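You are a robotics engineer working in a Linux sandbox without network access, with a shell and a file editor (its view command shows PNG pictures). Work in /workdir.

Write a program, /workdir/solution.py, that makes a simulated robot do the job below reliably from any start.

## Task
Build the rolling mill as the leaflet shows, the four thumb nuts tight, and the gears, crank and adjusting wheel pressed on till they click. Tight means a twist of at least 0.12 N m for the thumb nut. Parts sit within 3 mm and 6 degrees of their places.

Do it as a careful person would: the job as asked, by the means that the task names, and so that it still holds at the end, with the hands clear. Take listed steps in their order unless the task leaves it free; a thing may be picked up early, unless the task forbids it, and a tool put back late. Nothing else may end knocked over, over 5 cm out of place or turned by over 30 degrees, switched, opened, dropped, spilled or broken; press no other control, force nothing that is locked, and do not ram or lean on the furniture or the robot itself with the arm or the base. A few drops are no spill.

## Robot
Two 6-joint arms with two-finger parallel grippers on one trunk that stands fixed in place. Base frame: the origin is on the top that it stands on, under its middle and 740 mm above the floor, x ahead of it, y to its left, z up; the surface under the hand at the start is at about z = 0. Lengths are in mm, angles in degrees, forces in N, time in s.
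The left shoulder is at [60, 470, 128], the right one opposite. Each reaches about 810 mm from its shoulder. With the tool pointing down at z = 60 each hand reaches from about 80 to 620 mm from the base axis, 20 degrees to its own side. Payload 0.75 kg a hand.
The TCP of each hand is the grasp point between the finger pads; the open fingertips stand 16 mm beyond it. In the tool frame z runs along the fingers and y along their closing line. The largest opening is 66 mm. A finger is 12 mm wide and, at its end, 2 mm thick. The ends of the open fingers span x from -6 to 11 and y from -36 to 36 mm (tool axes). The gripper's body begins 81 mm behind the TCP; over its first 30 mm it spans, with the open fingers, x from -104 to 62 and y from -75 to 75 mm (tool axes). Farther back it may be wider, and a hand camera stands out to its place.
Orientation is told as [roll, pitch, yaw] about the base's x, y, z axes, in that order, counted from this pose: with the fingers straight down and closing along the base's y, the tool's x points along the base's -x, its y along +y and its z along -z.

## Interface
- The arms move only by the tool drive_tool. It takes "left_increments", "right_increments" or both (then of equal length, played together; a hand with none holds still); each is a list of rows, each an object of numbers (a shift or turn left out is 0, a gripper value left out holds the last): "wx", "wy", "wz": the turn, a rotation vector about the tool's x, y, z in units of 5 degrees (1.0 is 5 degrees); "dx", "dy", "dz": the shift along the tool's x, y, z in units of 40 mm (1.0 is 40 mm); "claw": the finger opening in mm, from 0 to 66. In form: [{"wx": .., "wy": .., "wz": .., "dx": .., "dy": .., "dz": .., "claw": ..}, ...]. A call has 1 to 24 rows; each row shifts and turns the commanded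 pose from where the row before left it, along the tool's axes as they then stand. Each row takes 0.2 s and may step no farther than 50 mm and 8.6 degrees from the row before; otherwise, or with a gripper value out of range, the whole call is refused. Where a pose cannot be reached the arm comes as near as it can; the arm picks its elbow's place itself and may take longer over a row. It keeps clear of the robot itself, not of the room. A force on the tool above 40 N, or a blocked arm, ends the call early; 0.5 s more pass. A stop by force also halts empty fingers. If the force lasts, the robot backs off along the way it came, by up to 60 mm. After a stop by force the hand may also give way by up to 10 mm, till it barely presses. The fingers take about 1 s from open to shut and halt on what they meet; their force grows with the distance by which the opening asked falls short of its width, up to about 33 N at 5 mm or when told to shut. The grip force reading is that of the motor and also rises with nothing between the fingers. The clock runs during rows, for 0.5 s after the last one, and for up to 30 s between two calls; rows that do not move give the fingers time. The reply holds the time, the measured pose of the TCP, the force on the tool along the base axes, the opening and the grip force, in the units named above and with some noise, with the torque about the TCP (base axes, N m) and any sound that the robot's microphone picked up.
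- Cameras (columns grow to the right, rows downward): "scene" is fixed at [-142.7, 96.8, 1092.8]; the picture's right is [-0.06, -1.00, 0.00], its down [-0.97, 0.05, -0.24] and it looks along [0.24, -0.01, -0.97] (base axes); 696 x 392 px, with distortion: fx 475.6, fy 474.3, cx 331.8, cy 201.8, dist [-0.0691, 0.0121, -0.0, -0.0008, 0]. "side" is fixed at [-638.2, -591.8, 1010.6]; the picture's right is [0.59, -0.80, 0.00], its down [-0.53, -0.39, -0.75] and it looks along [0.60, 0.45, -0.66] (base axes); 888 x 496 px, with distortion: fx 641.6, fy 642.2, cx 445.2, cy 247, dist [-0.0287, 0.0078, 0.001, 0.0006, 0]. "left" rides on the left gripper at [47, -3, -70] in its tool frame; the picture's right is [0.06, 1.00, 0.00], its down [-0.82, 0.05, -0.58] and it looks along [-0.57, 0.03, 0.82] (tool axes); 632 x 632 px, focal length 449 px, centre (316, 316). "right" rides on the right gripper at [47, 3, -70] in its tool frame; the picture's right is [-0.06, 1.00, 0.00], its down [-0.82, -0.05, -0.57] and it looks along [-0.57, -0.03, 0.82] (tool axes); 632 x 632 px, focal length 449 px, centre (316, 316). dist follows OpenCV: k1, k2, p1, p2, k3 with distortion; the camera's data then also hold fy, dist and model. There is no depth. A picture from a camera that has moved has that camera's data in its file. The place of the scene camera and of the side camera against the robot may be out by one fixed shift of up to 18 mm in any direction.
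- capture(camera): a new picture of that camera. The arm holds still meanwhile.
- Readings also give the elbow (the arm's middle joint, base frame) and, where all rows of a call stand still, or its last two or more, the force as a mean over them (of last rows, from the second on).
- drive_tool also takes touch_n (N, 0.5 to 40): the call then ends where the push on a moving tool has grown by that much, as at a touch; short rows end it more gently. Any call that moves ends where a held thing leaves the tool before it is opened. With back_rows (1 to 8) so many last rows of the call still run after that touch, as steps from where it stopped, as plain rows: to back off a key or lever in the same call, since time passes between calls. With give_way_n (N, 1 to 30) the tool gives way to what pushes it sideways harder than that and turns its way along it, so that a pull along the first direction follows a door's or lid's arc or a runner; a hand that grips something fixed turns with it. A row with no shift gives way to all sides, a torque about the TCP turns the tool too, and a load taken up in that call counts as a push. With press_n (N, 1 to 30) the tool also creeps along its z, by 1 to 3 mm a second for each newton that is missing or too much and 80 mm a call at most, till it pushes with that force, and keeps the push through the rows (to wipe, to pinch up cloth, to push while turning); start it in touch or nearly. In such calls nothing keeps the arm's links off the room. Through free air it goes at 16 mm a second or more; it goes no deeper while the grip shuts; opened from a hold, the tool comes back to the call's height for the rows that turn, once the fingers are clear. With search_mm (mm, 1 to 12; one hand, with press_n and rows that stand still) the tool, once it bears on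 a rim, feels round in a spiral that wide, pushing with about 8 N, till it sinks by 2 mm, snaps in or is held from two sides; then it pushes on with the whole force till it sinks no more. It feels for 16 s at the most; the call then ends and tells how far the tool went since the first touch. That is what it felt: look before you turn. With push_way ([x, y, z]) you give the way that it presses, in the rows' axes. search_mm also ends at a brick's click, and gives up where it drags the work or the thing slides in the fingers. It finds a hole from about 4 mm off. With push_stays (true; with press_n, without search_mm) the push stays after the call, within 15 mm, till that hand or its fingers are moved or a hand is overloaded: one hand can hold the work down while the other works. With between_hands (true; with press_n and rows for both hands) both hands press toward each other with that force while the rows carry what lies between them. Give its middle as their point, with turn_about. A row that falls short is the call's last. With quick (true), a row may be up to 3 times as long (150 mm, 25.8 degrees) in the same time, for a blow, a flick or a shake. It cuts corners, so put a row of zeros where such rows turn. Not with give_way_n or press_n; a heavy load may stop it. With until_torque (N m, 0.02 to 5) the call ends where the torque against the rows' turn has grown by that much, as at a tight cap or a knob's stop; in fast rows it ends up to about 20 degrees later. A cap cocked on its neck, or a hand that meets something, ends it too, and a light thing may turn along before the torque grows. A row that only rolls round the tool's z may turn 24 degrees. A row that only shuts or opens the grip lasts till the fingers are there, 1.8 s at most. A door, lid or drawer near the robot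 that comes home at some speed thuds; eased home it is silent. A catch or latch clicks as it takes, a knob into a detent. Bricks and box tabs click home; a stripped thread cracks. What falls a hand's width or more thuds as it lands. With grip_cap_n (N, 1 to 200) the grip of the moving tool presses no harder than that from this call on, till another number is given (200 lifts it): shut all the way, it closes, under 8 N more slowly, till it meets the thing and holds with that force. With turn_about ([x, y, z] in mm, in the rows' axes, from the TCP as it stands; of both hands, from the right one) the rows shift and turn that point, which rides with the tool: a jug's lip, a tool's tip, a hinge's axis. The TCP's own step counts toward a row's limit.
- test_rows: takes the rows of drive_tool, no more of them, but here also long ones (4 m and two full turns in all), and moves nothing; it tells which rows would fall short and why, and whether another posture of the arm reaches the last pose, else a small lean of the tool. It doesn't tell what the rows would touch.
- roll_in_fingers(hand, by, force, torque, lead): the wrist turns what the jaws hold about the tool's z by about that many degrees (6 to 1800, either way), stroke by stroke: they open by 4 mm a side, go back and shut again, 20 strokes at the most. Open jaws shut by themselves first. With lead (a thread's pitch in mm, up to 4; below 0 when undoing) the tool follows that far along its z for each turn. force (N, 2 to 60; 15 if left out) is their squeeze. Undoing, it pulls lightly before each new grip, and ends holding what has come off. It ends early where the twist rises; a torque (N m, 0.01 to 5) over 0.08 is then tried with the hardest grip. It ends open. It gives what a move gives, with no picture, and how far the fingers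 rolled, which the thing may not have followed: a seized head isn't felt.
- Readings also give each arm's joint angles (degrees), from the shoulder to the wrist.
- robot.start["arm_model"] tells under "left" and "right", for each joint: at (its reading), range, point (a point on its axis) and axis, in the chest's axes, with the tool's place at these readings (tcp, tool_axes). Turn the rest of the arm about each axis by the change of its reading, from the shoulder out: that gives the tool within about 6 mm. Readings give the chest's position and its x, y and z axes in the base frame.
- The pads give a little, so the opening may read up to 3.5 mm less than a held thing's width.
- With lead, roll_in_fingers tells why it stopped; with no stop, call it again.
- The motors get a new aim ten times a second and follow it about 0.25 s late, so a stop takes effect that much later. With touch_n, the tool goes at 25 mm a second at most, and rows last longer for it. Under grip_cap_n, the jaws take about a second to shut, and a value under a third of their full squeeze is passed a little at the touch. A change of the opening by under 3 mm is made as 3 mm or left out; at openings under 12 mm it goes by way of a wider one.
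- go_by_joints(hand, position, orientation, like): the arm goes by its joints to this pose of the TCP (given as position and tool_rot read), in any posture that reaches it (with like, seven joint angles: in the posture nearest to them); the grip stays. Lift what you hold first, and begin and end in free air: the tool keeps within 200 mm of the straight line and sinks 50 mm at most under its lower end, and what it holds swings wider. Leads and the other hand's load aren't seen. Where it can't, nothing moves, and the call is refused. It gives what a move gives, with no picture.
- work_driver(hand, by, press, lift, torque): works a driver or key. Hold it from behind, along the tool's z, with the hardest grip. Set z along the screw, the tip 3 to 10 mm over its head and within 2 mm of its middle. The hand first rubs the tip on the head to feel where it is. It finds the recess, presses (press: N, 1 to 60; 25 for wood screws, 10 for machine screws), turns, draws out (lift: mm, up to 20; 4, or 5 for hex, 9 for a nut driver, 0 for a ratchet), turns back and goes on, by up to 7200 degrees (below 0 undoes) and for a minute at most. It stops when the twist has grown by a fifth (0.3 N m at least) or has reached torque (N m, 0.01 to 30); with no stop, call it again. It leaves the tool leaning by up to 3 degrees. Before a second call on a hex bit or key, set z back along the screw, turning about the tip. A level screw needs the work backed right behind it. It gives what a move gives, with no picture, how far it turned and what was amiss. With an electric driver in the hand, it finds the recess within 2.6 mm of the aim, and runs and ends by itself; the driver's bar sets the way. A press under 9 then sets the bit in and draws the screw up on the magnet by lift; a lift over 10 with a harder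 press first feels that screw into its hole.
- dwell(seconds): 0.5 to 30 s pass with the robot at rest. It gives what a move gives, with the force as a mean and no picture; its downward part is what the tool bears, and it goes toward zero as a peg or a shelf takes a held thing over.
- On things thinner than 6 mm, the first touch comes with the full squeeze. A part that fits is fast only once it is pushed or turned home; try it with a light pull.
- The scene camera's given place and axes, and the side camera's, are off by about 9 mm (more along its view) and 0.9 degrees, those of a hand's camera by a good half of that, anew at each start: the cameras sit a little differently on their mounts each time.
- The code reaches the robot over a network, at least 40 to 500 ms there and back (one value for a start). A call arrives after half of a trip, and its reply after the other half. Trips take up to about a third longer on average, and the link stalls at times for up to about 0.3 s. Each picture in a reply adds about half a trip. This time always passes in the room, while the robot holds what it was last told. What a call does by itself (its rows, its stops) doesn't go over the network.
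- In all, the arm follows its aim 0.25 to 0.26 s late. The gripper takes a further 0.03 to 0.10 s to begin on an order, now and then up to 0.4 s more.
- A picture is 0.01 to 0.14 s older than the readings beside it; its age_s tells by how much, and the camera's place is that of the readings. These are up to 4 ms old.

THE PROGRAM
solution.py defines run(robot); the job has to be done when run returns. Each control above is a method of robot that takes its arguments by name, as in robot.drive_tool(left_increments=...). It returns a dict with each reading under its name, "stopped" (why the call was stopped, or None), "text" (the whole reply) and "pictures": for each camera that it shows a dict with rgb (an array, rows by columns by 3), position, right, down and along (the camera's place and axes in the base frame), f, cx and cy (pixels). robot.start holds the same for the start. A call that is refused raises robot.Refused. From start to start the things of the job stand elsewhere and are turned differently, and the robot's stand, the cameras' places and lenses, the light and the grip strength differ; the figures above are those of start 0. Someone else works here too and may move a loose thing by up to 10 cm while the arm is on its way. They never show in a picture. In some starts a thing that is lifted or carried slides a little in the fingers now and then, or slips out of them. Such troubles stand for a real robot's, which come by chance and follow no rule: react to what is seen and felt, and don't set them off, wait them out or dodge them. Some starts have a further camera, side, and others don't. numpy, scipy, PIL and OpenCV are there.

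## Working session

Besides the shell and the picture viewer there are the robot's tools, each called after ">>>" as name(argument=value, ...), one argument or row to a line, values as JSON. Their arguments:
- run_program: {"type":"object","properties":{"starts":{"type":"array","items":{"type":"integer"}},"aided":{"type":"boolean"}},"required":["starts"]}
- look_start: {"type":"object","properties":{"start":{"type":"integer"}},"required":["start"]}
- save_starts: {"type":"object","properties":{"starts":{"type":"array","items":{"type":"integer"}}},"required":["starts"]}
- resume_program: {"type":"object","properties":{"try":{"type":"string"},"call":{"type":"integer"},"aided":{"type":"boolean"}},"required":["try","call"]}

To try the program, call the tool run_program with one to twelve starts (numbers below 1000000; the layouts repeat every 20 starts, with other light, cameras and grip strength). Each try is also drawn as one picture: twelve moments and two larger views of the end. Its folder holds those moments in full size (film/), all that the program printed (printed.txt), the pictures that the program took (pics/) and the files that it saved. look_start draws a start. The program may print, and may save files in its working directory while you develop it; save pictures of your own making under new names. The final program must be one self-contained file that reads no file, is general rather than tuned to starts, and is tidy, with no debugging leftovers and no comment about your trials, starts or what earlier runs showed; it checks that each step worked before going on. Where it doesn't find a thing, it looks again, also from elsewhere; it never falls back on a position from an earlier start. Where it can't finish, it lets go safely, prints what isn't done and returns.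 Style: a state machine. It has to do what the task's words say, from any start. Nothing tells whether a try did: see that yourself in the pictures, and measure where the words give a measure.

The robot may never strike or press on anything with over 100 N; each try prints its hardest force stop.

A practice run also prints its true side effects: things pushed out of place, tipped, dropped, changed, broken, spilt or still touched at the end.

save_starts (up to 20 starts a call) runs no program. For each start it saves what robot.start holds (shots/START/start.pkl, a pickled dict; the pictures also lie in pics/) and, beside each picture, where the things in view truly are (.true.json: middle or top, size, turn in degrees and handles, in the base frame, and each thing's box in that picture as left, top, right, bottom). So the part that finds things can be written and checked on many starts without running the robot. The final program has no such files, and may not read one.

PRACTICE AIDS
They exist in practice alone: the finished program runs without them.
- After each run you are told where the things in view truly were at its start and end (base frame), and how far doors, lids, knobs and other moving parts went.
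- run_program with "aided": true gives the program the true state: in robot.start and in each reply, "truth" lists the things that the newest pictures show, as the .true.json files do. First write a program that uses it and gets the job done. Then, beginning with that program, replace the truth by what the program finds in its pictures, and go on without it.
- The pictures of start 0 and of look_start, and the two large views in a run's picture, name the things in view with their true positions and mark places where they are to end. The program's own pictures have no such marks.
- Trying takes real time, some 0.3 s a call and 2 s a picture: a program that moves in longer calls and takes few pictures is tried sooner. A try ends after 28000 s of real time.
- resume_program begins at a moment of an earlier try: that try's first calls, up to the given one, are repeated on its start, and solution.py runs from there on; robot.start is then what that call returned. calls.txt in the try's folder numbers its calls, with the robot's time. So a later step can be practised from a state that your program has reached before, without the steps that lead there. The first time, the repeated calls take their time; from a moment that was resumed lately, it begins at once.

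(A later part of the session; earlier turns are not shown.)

```bash
cd /workdir; ls; ls src dev; wc -l src/*; cat src/90_machine*
```

```text
dev
pics
runs
shots
solution.py
src
start0
dev:
armplot.py
base.py
build.py
dplot.py
ed.py
feeds.py
geo0.py
geo1.py
hooks.py
kin.py
lib0.py
lib1.py
mock.py
mont.py
offline.py
replay.py
sagfit.py
sfm.py
show.py
slides.py
tight.py
x_collect.py
x_fric.py
x_play.py
x_run.py
x_screw.py
x_skip.py
x_survey.py
zoom.py

src:
00_head.py
10_geometry.py
20_shape.py
30_parts.py
40_view.py
50_belief.py
55_joints.py
60_hand.py
70_bench.py
80_steps.py
90_machine.py
   18 src/00_head.py
   74 src/10_geometry.py
  125 src/20_shape.py
  160 src/30_parts.py
  209 src/40_view.py
   81 src/50_belief.py
   74 src/55_joints.py
  274 src/60_hand.py
  269 src/70_bench.py
   71 src/80_steps.py
  403 src/90_machine.py
 1758 total
# ---------------------------------------------------------------- the state machine

HELD_DOUBT = spread(1.5, 1.0, 1.5, 1.5, 3.0, 1.5)
SEATED_DOUBT = spread(0.5, 0.5, 1.5, 0.7, 0.7, 0.7)
LEEWAY = {"lay": (2.5, 2.5), "screw": (2.5, 2.5), "press": (2.5, 4.5), "rest": (9, 3)}  # across and along the seat's axis
FULL_ROLL = 160
BINDING, TIGHT = 0.16, 0.19  # N m; a reading of the twist includes up to 0.07 of the wrist's friction
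HARDEST_PUSH = 34.0
PATIENCE = 8


class Assembly:
    """Takes the leaflet's steps in order.  Each state is a method that returns the next one.

    survey > choose > reach > grasp > carry > align > insert > release > check > choose ... > finish
    A nut goes from insert by screw, stroke, regrip and tighten to release, a push fit by press,
    and a gear by shift_grip before that.
    A setback in any state leads to recover, from there to carry, regrip, put_down, search or
    choose, and to give_up if a step has too many.
    """

    def __init__(self, robot):
        self.robot, self.bench, self.steps = robot, Bench(robot), leaflet()
        self.hand = self.bench.hands["left"]
        self.part = self.grip = self.seat = self.origin = None
        self.setbacks = self.strokes = 0
        self.surveyed = self.bound = self.fast = False

    def run(self, state):
        while state is not None:
            try:
                state = state()
            except (Setback, self.robot.Refused) as setback:
                print(f"Setback in {state.__name__}: {setback}")
                self.setbacks += 1
                state = self.recover if self.setbacks <= PATIENCE else self.give_up

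    # -------- planning

    @property
    def step(self):
        return self.steps[0]

    def use(self, hand):
        if hand is not self.hand:
            self.bench.park(self.hand)
        self.hand = hand

    def awkwardness(self, hand, poses, width, but=None, roll=0):
        """How crowded some poses of a hand are, how nearly they straighten elbow and wrist, and how far they twist the wrist."""
        cost = sum(self.bench.crowding(hand, pose, hand.hull(width), but) for pose in poses)
        if np.isinf(cost):
            return cost
        postures = np.array([hand.posture(pose) for pose in poses])
        cost += np.sum(np.maximum([36, 45] - np.abs(postures[:, [2, 4]]), 0) ** 2 / [10, 40])
        return cost + np.sum((postures[0, [3, 5]] - [0, hand.joints.sign * roll]) ** 2) / 1600

    def sweep(self, hand):
        """The ends of the longest range over which a hand's wrist may roll at the step's seat."""
        rolls = np.arange(-FULL_ROLL, FULL_ROLL + 1, 20)
        angles = hand.joints.solve(self.bench.frame.pose @ self.step.seat @ DOWNWARD @ shift(z=-FINGERTIP), False)
        if angles is None:
            raise Setback(f"a post is out of the {hand.side} arm's reach")
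        postures = [np.r_[(angles - hand.joints.local)[:5], hand.joints.sign * roll] for roll in rolls]
        gaps = self.bench.clearances(hand, postures, BODY)[:, 1:].min(axis=1)
        clear = gaps >= min(6, np.median(gaps))
        runs = [rolls[list(run)] for free, run in itertools.groupby(range(len(rolls)), clear.__getitem__) if free]
        return max(runs, key=len)[[0, -1]]

    def best_seat(self, hand, grip):
        """Of the step's equal seats, the one that suits a grip best, and its awkwardness."""
        step, options = self.step, []
        roll = self.sweep(hand)[0] + 15 if step.manner == "screw" else 0
        for seat in (step.seat @ spin for spin in alike(step.kind)):
            poses = [self.bench.frame.pose @ seat @ shift(z=height) @ grip for height in (step.early, step.reach + 8)]
            options.append((self.awkwardness(hand, poses, HOLDS[step.kind].width + 8, self.part, roll), seat))
        return min(options, key=lambda option: option[0])

    def best_pick(self, hand):
        """The loose part of the step's kind that suits a hand best, and the grip on it; None if it reaches none."""
        hold, loose, options = HOLDS[self.step.kind], self.bench.loose(self.step.kind), []
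        for upright in hold.grips():
            grips, at_seat = [spin @ upright for spin in alike(self.step.kind)], self.best_seat(hand, upright)[0]
            for part in [part for part in loose if part.parent is self.bench.frame] or loose:
                costs = [self.awkwardness(hand, [part.pose @ grip], hold.width + 14, part) for grip in grips]
                options.append((min(costs) + at_seat, part, grips[np.argmin(costs)]))
        cost, *pick = min(options, key=lambda option: option[0], default=(np.inf,))
        return None if np.isinf(cost) else pick

    # -------- where the part is

    def before_grip(self, height):
        """The tool's pose so far short of its grip on the part."""
        return self.part.pose @ shift(z=height) @ self.grip

    def before_seat(self, height):
        """The tool's pose that holds the part so far short of its seat."""
        return self.bench.frame.pose @ self.seat @ shift(z=height) @ inverse(self.part.local)

    def off_seat(self):
        """Where the part is, in its seat's axes."""
        return to_twist(inverse(self.bench.frame.pose @ self.seat) @ self.part.pose)

    def off_nut(self):
        """The way from the fingertips to where they take the nut on its thread, in the tool's axes."""
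        spot = apply(self.bench.frame.pose @ self.seat, max(self.off_seat()[2] - 1.5, 2.5) * Z)
        return apply(inverse(self.hand.tool.pose), spot) - [PAD, 0, FINGERTIP]

    @property
    def way(self):
        return -(self.bench.frame.pose @ self.seat)[:3, 2]

    @property
    def guided(self):
        """Whether the part is on its posts or its shaft."""
        if self.seat is None or self.part not in self.bench.things:
            return False
        return np.hypot(*self.off_seat()[:2]) < 12 and self.off_seat()[2] < self.step.reach + 2

    @property
    def gripped(self):
        return -5 < self.hand.width - HOLDS[self.part.kind].width < 2.5

    @property
    def held_doubt(self):
        return carried(self.grip) @ HELD_DOUBT @ carried(self.grip).T

    def lost(self, why):
        self.bench.forget(self.part)
        return Setback(f"the {self.part.kind.name} {why}")

    def spot(self):
        """A new look at the part where it lies."""
        if not self.bench.sight(self.bench.view(self.hand), self.hand, self.part, PUSHED_DOUBT):
            raise self.lost("is not where it was")

    def feel(self, view):
        """Sees how the part lies in the fingers, where it may have slid."""
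        self.part.fade(1.0, 0.05 * self.held_doubt)
        if not (self.gripped and self.bench.sight(view, self.hand, self.part, 6 * self.held_doubt)):
            raise Setback(f"the {self.part.kind.name} is not seen in the fingers")

    def watch(self):
        """A new look at the held part and at the mill."""
        view = self.bench.view(self.hand)
        self.feel(view)
        self.bench.sight_mill(view, self.hand)

    # -------- states: fetching a part

    def survey(self):
        """Finds the frame and the parts, and learns each arm's errors."""
        for side in ("right", "left"):
            self.use(self.bench.hands[side])
            self.bench.calibrate(self.hand)
            self.bench.take_stock(self.hand)
        self.surveyed = True
        return self.search

    def search(self):
        """Looks for missing parts, from new sides after each setback."""
        bench = self.bench
        for spot in bench.lookouts():
            if not any(map(bench.missing, STOCK)):
                break
            self.use(bench.hands["left" if spot[1] > 0 else "right"])
            bench.look_for_strays(self.hand, spot, self.setbacks)
        return self.choose

    def choose(self):
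        """Picks the part for the next step and the way to grip it."""
        self.part = self.seat = None
        if not self.steps:
            return self.finish
        hand = self.bench.hands[self.step.side]
        pick = self.best_pick(hand)
        if pick is None and self.step.manner == "screw":
            self.steps.insert(0, handover("right" if hand.side == "left" else "left"))
            return self.choose
        if pick is None:
            raise Setback(f"there is no {self.step.kind.name} within reach")
        self.use(hand)
        self.part, self.grip = pick
        return self.reach

    def reach(self):
        """Brings the open fingers down round the part, looking again on the way."""
        bench, hand, part = self.bench, self.hand, self.part
        bench.travel(hand, bench.roomiest(hand, [self.before_grip(height) for height in (70, 55, 44, 36)]), claw=66)
        part.fade(1.0, spread(2, 2, 0, 0, 0, 3))
        self.spot()
        hand.glide(self.before_grip(30), claw=HOLDS[part.kind].width + 14)
        hand.creep([self.before_grip(23)])
        self.spot()
        hand.creep([self.before_grip(height) for height in (16, 9, 4, 0)])
        return self.grasp

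    def grasp(self):
        """Shuts the fingers on the part, lifts it, and sees how it lies in them."""
        hand, part = self.hand, self.part
        hand.grip(0)
        if not self.gripped:
            raise self.lost("is not between the fingers")
        self.origin, hand.held = part.pose, part
        part.attach(hand.tool, inverse(self.grip), self.held_doubt)
        hand.glide(shift(*30 * self.origin[:3, 2]) @ hand.tool.pose)
        hand.tool.fade(0.7, 0.5 * SLACK_DOUBT)
        self.feel(self.bench.view(hand))
        return self.carry

    # -------- states: building it in

    def carry(self):
        """Takes the part to just before its place."""
        bench, hand = self.bench, self.hand
        self.seat, self.fast = self.best_seat(hand, inverse(self.part.local))[1], False
        bench.travel(hand, bench.roomiest(hand, [self.before_seat(self.step.reach + spare) for spare in (28, 22, 16, 11, 6)]))
        return self.align

    def align(self):
        """Lines the part up as it advances to just before its guide."""
        hand, stroke = self.hand, self.step.stroke
        for tries_left in (3, 2, 1, 0):
            for gaps in ((78, 56, 36, 22, 16, 12), (9, 6, 3.5, 1.2)):
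                self.watch()
                hand.creep([self.before_seat(stroke + gap) for gap in gaps if stroke + gap < self.off_seat()[2] - 1])
            if np.hypot(*self.off_seat()[:2]) < 1.1 or not tries_left:
                return self.insert
            hand.glide(self.before_seat(stroke + 20), step=8, learn=0)

    def insert(self):
        """Slides the part along its guide to its seat."""
        hand, step = self.hand, self.step
        hand.heard = ""
        hand.feed(self.before_seat(step.stroke - 4 if step.manner == "screw" else step.early), self.way)
        self.watch()
        depth, state = {"screw": (step.stroke + 2, self.screw), "press": (step.stroke - 4, self.press)}.get(
            step.manner, (step.early + 4, self.release))
        if self.off_seat()[2] > depth:
            raise Setback(f"the {step.kind.name} is held up on its way in")
        return self.shift_grip if step.kind is GEAR else state

    def shift_grip(self):
        """Moves the fingertips from a gear's rim to its face, where they neither slip nor meet the blocks."""
        hand, height = self.hand, self.off_seat()[2]
        hand.relax()
        hand.grip(HOLDS[GEAR].width + 8)
        self.part.local = self.part.local @ shift(z=HOLDS[GEAR].tip - GEAR_FACE)
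        hand.glide(self.before_seat(height + 4), step=4, learn=0)
        hand.grip(HUB_WIDTH + 2.5)
        hand.feed(self.before_seat(0), self.way)
        return self.press

    def press(self):
        """Pushes harder and harder till the part clicks home, but not on once the mill gives way."""
        hand = self.hand
        for force in range(3, 40, 3):
            if hand.clicked or -hand.felt @ self.way > HARDEST_PUSH or self.off_seat()[2] < -4:
                break
            hand.push(force, self.way)
        self.fast = hand.clicked
        if not self.fast:
            hand.relax()
            raise Setback(f"the {self.part.kind.name} does not click")
        return self.release

    def screw(self):
        """Leaves the nut to its thread."""
        self.hand.bear(1.5 * self.way)
        self.part.attach(self.bench.frame, self.seat @ shift(z=self.off_seat()[2]), SEATED_DOUBT)
        self.hand.held, self.strokes = None, 0
        return self.stroke

    def stroke(self):
        """Turns the nut till the wrist is at its end or the nut binds; slowly where it may."""
        hand = self.hand
        self.strokes += 1
        if self.strokes > 30:
            raise Setback("the thumb nut does not come tight")
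        stop = hand.roll(0, self.sweep(hand)[1], 8 if self.off_seat()[2] < 2.4 else 24, until_torque=BINDING)
        self.bound = stop is not None and "torque" in stop
        return self.regrip

    def regrip(self):
        """Opens the fingers, rolls them back, sees how far the nut has got, and centres them on it."""
        bench, hand = self.bench, self.hand
        if np.hypot(*self.off_nut()[:2]) > 6:
            hand.nudge(-18 * Z)
        hand.roll(HOLDS[NUT].width + 10, self.sweep(hand)[0], 24)
        view = bench.view(hand)
        self.part.fade(1.0, spread(0.1, 0.1, 1.5, 0.1, 0.1, 0))
        bench.sight(view, hand, bench.frame)
        if not bench.sight(view, hand, self.part, 9 * SEATED_DOUBT):
            return self.release
        for _ in range(8):
            way = self.off_nut()
            if np.all(np.abs(way) < [1.5, 2.5, 2.2]):
                break
            hand.nudge(0.7 * way * [1, 1, np.hypot(*way[:2]) < 4])
        return self.tighten if self.bound else self.stroke

    def tighten(self):
        """Twists a nut that has bound as hard as the pads can, and measures that twist."""
        hand, twists = self.hand, []
        for _ in range(3):
            hand.roll(0, hand.rolled + 4, 2)
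            twists.append(hand.twist)
        self.bound, self.fast = False, np.median(twists) > TIGHT
        return self.release if self.fast else self.regrip

    def release(self):
        """Lets go of the part, and backs the fingers off along its guide."""
        hand, part, step = self.hand, self.part, self.step
        height = self.off_seat()[2]
        if hand.held:
            hand.relax()
            stays = step.manner in ("screw", "press") and not self.fast
            part.attach(self.bench.frame, self.seat @ shift(z=height * stays), SEATED_DOUBT)
        hand.held = None
        hand.grip(HOLDS[part.kind].width + 10)
        hand.glide(shift(*-max(step.reach + 8 - height, 20) * self.way) @ hand.tool.pose)
        hand.tool.fade(0.7, 0.5 * SLACK_DOUBT)
        return self.check

    def check(self):
        """Sees that the part sits in its place."""
        part, manner = self.part, self.step.manner
        self.hand.grip(66)
        if not self.bench.inspect(self.hand, part, 9 * SEATED_DOUBT):
            raise self.lost("is not seen in its place")
        off, (across, along) = self.off_seat(), LEEWAY[manner]
        if np.hypot(*off[:2]) > across or abs(off[2]) > along or (manner in ("screw", "press") and not self.fast):
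            raise Setback(f"the {part.kind.name} is not home")
        part.built_in, self.setbacks = manner != "rest", 0
        self.steps.pop(0)
        return self.choose

    def finish(self):
        self.bench.park(self.hand)
        print("The rolling mill is built.")

    # -------- states: setbacks

    def recover(self):
        """Backs the hand off; then goes on with the part that it still holds, or sees where that has got to."""
        bench, hand, part = self.bench, self.hand, self.part
        hand.rest()
        if hand.held and not self.gripped:
            if self.guided:
                return self.release
            hand.held = None
            bench.forget(part)
        if hand.held is None and hand.width < 60:
            hand.grip(min(max(hand.width, 22) + 10, 66))
        if hand.held and self.guided:
            hand.glide(self.before_seat(self.step.reach + 12), step=6, learn=0)
        elif hand.tool.pose[2, 3] < 220:
            hand.glide(shift(*25 * (-hand.tool.pose[:3, 2])) @ hand.tool.pose)
        if not self.surveyed:
            return self.survey
        if bench.frame_moved:
            bench.calibrate(hand)
        if hand.held:
            return self.carry if self.setbacks % 3 else self.put_down
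        if self.guided and self.step.manner == "screw":
            bench.travel(hand, bench.frame.pose @ self.seat @ shift(z=26) @ self.grip)
            return self.regrip
        return self.search

    def put_down(self):
        """Sets the held part back where it came from."""
        hand, part = self.hand, self.part
        place, way = self.origin @ inverse(part.local), -self.origin[:3, 2]
        self.bench.travel(hand, shift(*-36 * way) @ place)
        hand.creep([shift(*-height * way) @ place for height in (24, 14)])
        hand.feed(place, way)
        hand.relax()
        hand.grip(min(hand.width + 12, 66))
        hand.held = None
        part.attach(None, self.origin, RESTING_DOUBT)
        hand.glide(shift(*-36 * way) @ place)
        return self.choose

    def give_up(self):
        """Lets go safely, takes the hand clear, and tells what is left to do."""
        hand = self.hand
        hand.rest()
        with contextlib.suppress(Setback, self.robot.Refused):
            if hand.held and self.gripped:
                if self.guided:
                    hand.glide(self.before_seat(self.step.reach + 12), step=6, learn=0)
                self.put_down()
        with contextlib.suppress(Setback, self.robot.Refused):
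            hand.grip(min(hand.width + 12, 66))
            hand.glide(hand.tool.pose @ shift(z=-25))
            self.bench.park(hand)
        left = [step.kind.name for step in self.steps if step.manner != "rest"]
        print("Not done: " + ", ".join(left) if left else "The rolling mill is built, but the arm is not parked.")


def run(robot):
    assembly = Assembly(robot)
    assembly.run(assembly.survey)
```

```bash
cd /workdir; cat src/60_hand* src/80_steps*
```

```text
# ---------------------------------------------------------------- one arm with its gripper and camera

LENS = shift(47, 0, -70) @ turn(Y, -35.1) @ turn(Z, 90)
LENS_SKEW = 3.43
MOUNT_DOUBT = spread(4, 4, 7, 0.5, 0.5, 0.5)
SLACK_DOUBT = spread(0.5, 0.5, 0.5, 0.12, 0.12, 0.12)
FINGERTIP, PAD = 17.0, 3.0
# A finger's corners: far side at the root, both ends of the tip, and the outer edge that faces the camera.
FINGER = np.array([(-23.6, 6.2, -44), (-1.1, -0.1, 17.6), (7.6, -0.1, 17.6), (8.7, 1.9, 17.6), (15, 15.8, -14)])
BODY = np.array([(x, y, -98, 20) for x in (-18, 8) for y in range(-58, 59, 29)]
                + [(0, 0, -135, 40), (0, 0, -170, 38), (0, 0, -205, 45), (-55, 0, -118, 26), (-88, 0, -118, 30),
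                   (49, 0, -72, 14)])
HAND_WEIGHT = 4.6
HELD_UP = 12.0
LEAST_PLAY = np.array([0.23, 0.12, 0.1, 0.08, 0.1, 0.25])


class Setback(Exception):
    """A step did not go as planned."""


def finger_corners(width):
    return [(FINGER + [0, width / 2, 0]) * [1, side, 1] for side in (-1, 1)]


class Hand:
    """Moves an arm so that its true pose, not just its command, gets where it is wanted."""

    def __init__(self, robot, side, belief):
        self.robot, self.side = robot, side
        sign = 1 if side == "right" else -1
        self.joints = Joints(belief, sign)
        self.tool = Node(belief, self.joints, np.eye(4), SLACK_DOUBT)
        self.camera = Node(belief, self.tool, turn(Z, sign * LENS_SKEW) @ LENS, MOUNT_DOUBT)
        self.held = None
        self.heard = ""
        self.mounted = False
        self.note(robot.start)
        self.last_look = self.joints.read
        # A joint is commanded beyond where it is wanted: by its sag, by the `slack` of its friction, by a learned `lead`.
        self.slack, self.lead = np.zeros(6), np.zeros(6)
        self.rest()

    def note(self, reply):
        """Takes in the readings of a reply."""
        angles = np.delete(reply[self.side + "_joint angles"], 2)
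        pose = shift(*reply[self.side + "_position"])
        pose[:3, :3] = Rotation.from_euler("xyz", reply[self.side + "_tool_rot"], degrees=True).as_matrix()
        self.joints.read = self.refined(angles, pose @ DOWNWARD)
        self.width = reply[self.side + "_grip_width"]
        self.felt = np.array(reply[self.side + "_wrist_force"])
        self.twist = -np.array(reply[self.side + "_wrist_torque"]) @ (pose @ DOWNWARD)[:3, 2]
        self.listen(reply)
        return reply

    def listen(self, reply):
        self.heard += "".join(line for line in reply["text"].splitlines() if "heard" in line)

    @property
    def clicked(self):
        return "snap" in self.heard or "click" in self.heard

    def refined(self, angles, pose):
        """Joint readings, made as fine as the reading of the tool's pose."""
        now = self.joints.place(angles)
        scale = np.array([1, 1, 1, 2, 2, 2])
        rates = scale[:, None] * (carried(inverse(now)) @ self.joints.screws(angles))
        return angles + np.linalg.solve(rates.T @ rates + 0.02 * np.eye(6), rates.T @ (scale * to_twist(inverse(now) @ pose)))

    def posture(self, pose, like=None):
        """The readings at which the tool truly has a pose; None where it can't get there."""
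        target = pose @ inverse(self.tool.local)
        angles = self.joints.solve(target, False)
        if angles is None:
            return None
        if like is not None:
            angles = self.joints.nearest(target, like)
        elif abs(angles[3]) > 90:
            angles = self.joints.solve(target, True)
        angles = angles - self.joints.local
        free = np.all((angles > JOINT_RANGE[0] + 3) & (angles < JOINT_RANGE[1] - 3)) and angles[2] > 22
        return angles if free else None

    def pose_at(self, posture):
        return self.joints.place(posture + self.joints.local) @ self.tool.local

    def hull(self, width=None):
        """Balls (middle and radius, in the tool's axes) that cover the hand and what it holds."""
        points = []
        for corners in finger_corners(self.width if width is None else width):
            points += [np.linspace(corners[a], corners[b], 6) for a, b in ((1, 0), (3, 4))]
        if self.held is not None:
            edges = self.held.kind.shape.table[:, :3]
            points.append(apply(self.held.local, edges[::len(edges) // 40]))
        points = np.vstack(points)
        return np.vstack([BODY, np.column_stack([points, np.ones(len(points))])])

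    def sag(self, posture):
        weight = 0 if self.held is None else self.held.kind.weight
        return self.joints.yielding(posture, -HAND_WEIGHT * Z, 100) + self.joints.yielding(posture, -weight * Z - self.force)

    def play(self, posture):
        """How far each joint's command may stray before the joint follows it."""
        return LEAST_PLAY + 0.6 * np.abs(self.joints.yielding(posture, -HAND_WEIGHT * Z, 100))

    def rest(self):
        """Where the command is no longer known, takes it to be the one that holds the arm as it stands."""
        self.wanted, self.force, self.adrift = self.joints.read, np.zeros(3), True
        self.aim = self.joints.place(self.wanted - self.sag(self.wanted) + self.slack + self.lead)

    def resume(self):
        """Lifts the arm a little by an order that is not relative, so that its command is known again."""
        angles = self.posture(raised(self.tool.pose, 8), self.joints.read)
        if angles is None:
            angles = self.joints.read
        slack = np.clip(angles - self.joints.read, -self.play(angles), self.play(angles))
        command = angles - self.sag(angles) + slack
        aim = self.joints.place(command)
        orientation = Rotation.from_matrix((aim @ DOWNWARD)[:3, :3]).as_euler("xyz", degrees=True)
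        with contextlib.suppress(self.robot.Refused):
            self.note(self.robot.go_by_joints(hand=self.side, position=aim[:3, 3].tolist(),
                                              orientation=orientation.tolist(), like=np.insert(command, 2, 0).tolist()))
            self.aim, self.wanted, self.slack, self.lead, self.adrift = aim, angles, slack, np.zeros(6), False
            self.catch_up()

    def send(self, rows, **options):
        """Plays rows, and tells why they were cut short, if they were."""
        for first in range(0, len(rows), 24):
            reply = self.note(self.robot.drive_tool(**{self.side + "_increments": rows[first:first + 24]}, **options))
            if reply["stopped"] or "out of reach" in reply["text"]:
                self.rest()
                return reply["stopped"] or "out of reach"
        return None

    def drive(self, rows):
        stop = self.send(rows)
        if stop:
            raise Setback(f"the {self.side} arm was stopped: {stop}")

    def nudge(self, way):
        """Shifts the command along the tool's axes."""
        count = int(np.linalg.norm(way) / 8) + 1
        self.drive([dict(zip(("dx", "dy", "dz"), (way / count / 40).tolist()))] * count)
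        self.rest()

    @property
    def rolled(self):
        return self.joints.sign * self.joints.read[5]

    def roll(self, claw, angle, pace, **options):
        """Sets the grip, then rolls the hand round what is between its pads, so many degrees a row."""
        count = int(abs(angle - self.rolled) / pace) + 1
        rows = [{"claw": float(claw)}] + [{"wz": float(angle - self.rolled) / count / 5}] * count
        stop = self.send(rows, turn_about=[PAD, 0, 0], **options)
        self.rest()
        return stop

    def rows_to(self, posture):
        """The rows that command the arm on to a posture."""
        self.wanted = posture
        aim = self.joints.place(posture - self.sag(posture) + self.slack + self.lead)
        gap, angle = apart(self.aim, aim)
        count = int(max(gap / 49, angle / 8.4)) + 1
        rows = []
        for pose in [between(self.aim, aim, (k + 1) / count) for k in range(count)]:
            twist = to_twist(inverse(self.aim) @ pose) / [40, 40, 40, 5, 5, 5]
            rows.append(dict(zip(("dx", "dy", "dz", "wx", "wy", "wz"), twist.tolist())))
            self.aim = pose
        return rows

    def steer(self, postures, claw=None, learn=1.0):
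        """Plays a path, and learns a share of how far the joints trail at its end."""
        rows = []
        for posture in postures:
            play = self.play(posture)
            self.slack = np.clip(self.slack + 2 * (posture - self.wanted), -play, play)
            rows += self.rows_to(posture)
        if claw is not None:
            rows[0]["claw"] = float(claw)
        self.drive(rows + [{}])
        self.catch_up(learn)

    def settle(self):
        """Waits for the hand, which drifts on unread for a while after the wrist has been nearly straight."""
        self.note(self.robot.dwell(seconds=3.5))
        self.catch_up()

    def catch_up(self, share=1.0):
        trail = share * (self.wanted - self.joints.read)
        self.lead, self.wanted = np.clip(self.lead + trail, -4, 4), self.wanted - trail

    def glide(self, goal, step=15, claw=None, learn=1.0):
        """Goes straight to a pose."""
        start = self.pose_at(self.wanted)
        gap, angle = apart(start, goal)
        count = int(max(gap / step, angle / 6)) + 1
        postures = [self.wanted]
        for k in range(count):
            postures.append(self.posture(between(start, goal, (k + 1) / count), postures[-1]))
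            if postures[-1] is None:
                raise Setback(f"a pose is out of the {self.side} arm's reach")
        self.steer(postures[1:], claw, learn)

    def creep(self, goals):
        """Steps through poses in free air.  The joints stick at rest, so only a steady advance homes in on a line."""
        for goal in goals:
            self.glide(goal, learn=0.6)

    def feed(self, goal, way):
        """Goes to a pose along a direction, in touch with a guide, till it is there or held up."""
        left = (goal - self.pose_at(self.wanted))[:3, 3] @ way
        for step in itertools.chain((2.5, 2.5, 5), itertools.repeat(12)):
            left -= np.clip(left - 1, 2.5, step)
            self.glide(shift(*-left * way) @ goal, step=4, learn=0)
            if -self.felt @ way > HELD_UP or (goal - self.tool.pose)[:3, 3] @ way < 1 or left < -9:
                return

    def bear(self, force, posture=None):
        """Presses with a force, in a posture or else where it has got to."""
        before, rows = self.force, []
        for self.force in np.linspace(before, force, 4)[1:]:
            rows += self.rows_to(self.joints.read if posture is None else posture)
        self.drive(rows + [{}, {}])

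    def relax(self):
        self.bear(np.zeros(3))

    def push(self, force, way):
        """Presses along a direction, following what gives way only along that line."""
        pose = self.pose_at(self.wanted)
        self.bear(force * way, self.posture(shift(*way * ((self.tool.pose - pose)[:3, 3] @ way)) @ pose, self.wanted))

    def grip(self, width):
        self.drive([{"claw": float(width)}, {}])

    def photo(self):
        """A picture of this hand's camera, and the joint readings that go with it."""
        reply = self.robot.capture(camera=self.side)
        self.listen(reply)
        picture = reply["pictures"][self.side]
        pose = shift(*picture["position"])
        pose[:3, :3] = Rotation.from_matrix(np.column_stack([picture[way] for way in ("right", "down", "along")])).as_matrix()
        self.joints.read = self.refined(self.joints.read, pose @ inverse(turn(Z, self.joints.sign * LENS_SKEW) @ LENS))
        return picture, self.joints.read

    def view(self, picture, read):
        """A picture as a view from where the camera is believed to have been, with the fingers masked."""
        kept = np.exp(-np.abs(read - self.last_look).sum() / 80)
        self.joints.read = self.last_look = read
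        self.tool.local = from_twist(kept * to_twist(self.tool.local))
        self.tool.fade(kept, (1 - kept ** 2) * SLACK_DOUBT)
        view = View(picture, self.camera.pose)
        for corners, side in zip(finger_corners(self.width), (-1, 1)):
            outline = view.project(apply(self.tool.pose, np.vstack([corners, corners[-1] + [0, side * 80, 0]])))
            below = [[outline[-1, 0], 1500], outline[0] + 3 * (outline[0] - outline[1])]
            polygon = np.vstack([outline, below]).astype(np.int32)
            cv2.fillPoly(view.blind, [polygon], 1)
            cv2.polylines(view.blind, [polygon], True, 1, 9)
        return view

    def find_mount(self, picture):
        """Learns from the outline of the open fingers how the camera sits on the gripper."""
        fingers = Shape(2.0)
        for corners in finger_corners(self.width):
            for a, b in ((0, 1), (1, 2), (3, 4)):
                fingers.line(corners[a], corners[b])
        view = View(picture, self.camera.pose)
        _, known, noise = self.tool.belief.relation(self.camera, self.tool)
        fit = view.locate(fingers, self.tool.pose, known + noise)
        self.mounted = fit.score > 0.6
        if self.mounted:
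            self.tool.belief.learn(self.camera, self.tool, fit)


# ---------------------------------------------------------------- the leaflet

@dataclasses.dataclass
class Hold:
    """How a kind of part is gripped: its width, the fingertips' height on it, and the tool's possible turns."""
    width: float
    tip: float
    bearings: tuple = (0,)
    pitches: tuple = (0,)

    def grips(self):
        """The tool's poses in the part's axes."""
        return [shift(z=self.tip + 4.2 * abs(np.sin(np.radians(pitch)))) @ turn(Z, bearing) @ turn(Y, pitch)
                @ DOWNWARD @ shift(-PAD, 0, -FINGERTIP) for bearing, pitch in itertools.product(self.bearings, self.pitches)]


HOLDS = {BEARING: Hold(18, 4, (90,)), SPACER: Hold(18, 16.5, (90,)), PRESSURE: Hold(18, 12, (90,)), YOKE: Hold(30, 2),
         PLAIN: Hold(32, -5, (180,)), GROOVED: Hold(32, -5, (180,)), NUT: Hold(21, 2.5),
         GEAR: Hold(32, 1.3, pitches=(14, 20, 27, 34)), CRANK: Hold(HUB_WIDTH, 3, (180, 162, 198), (14, 20, 27, 34)),
         WHEEL: Hold(44, 13, pitches=(0, -12, -22, 12, 22))}


@dataclasses.dataclass(eq=False)
class Step:
    """A part goes along its own -z to a seat in the frame's axes, where it is laid, screwed, pressed or handed over.

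    It is guided over the last `stroke` of that way, is clear of everything at `reach`, and is let
    go `early` where the fingers have no room to go on.
    """
    kind: Kind
    side: str
    seat: np.ndarray
    stroke: float
    reach: float
    early: float = 0.0
    manner: str = "lay"


def over_posts(kind, x, level, early=0.0):
    return Step(kind, "left", shift(x, 0, level), POST_TOP - level, POST_TOP - level, early)


def into_bearings(kind, level):
    return Step(kind, "right", shift(z=level), 16, POST_TOP + 16 - level)


def onto_thread(x, y):
    return Step(NUT, "right" if x > 0 else "left", shift(x, y, NUT_SEAT), POST_TOP - NUT_SEAT, 15, manner="screw")


def onto_shaft(kind, start, tip, level):
    return Step(kind, "right", shift(start, 0, level) @ turn(Y, 90), tip - start, tip - start, manner="press")


def handover(side):
    """Rests a nut on the yoke, where both hands reach it."""
    return Step(NUT, side, shift(25, 0, YOKE_TOP), 0, 22, manner="rest")


def leaflet():
    return [over_posts(BEARING, 40, 50), over_posts(BEARING, -40, 50), into_bearings(PLAIN, 70),
            over_posts(SPACER, 40, 70, 1.0), over_posts(SPACER, -40, 70, 1.0), into_bearings(GROOVED, 103),
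            over_posts(PRESSURE, 40, 103, 4.5), over_posts(PRESSURE, -40, 103, 4.5), over_posts(YOKE, 0, 124),
            *(onto_thread(x, y) for x, y in POSTS),
            onto_shaft(GEAR, 51, 81.5, 70), onto_shaft(GEAR, 51, 64.7, 103), onto_shaft(CRANK, 65, 81.5, 70),
            Step(WHEEL, "right", shift(z=144), 12, 12, manner="press")]


def alike(kind):
    """The turns about its z that leave a part as it was."""
    return [turn(Z, angle) for angle in range(0, 360, int(kind.period) or 15)]
```

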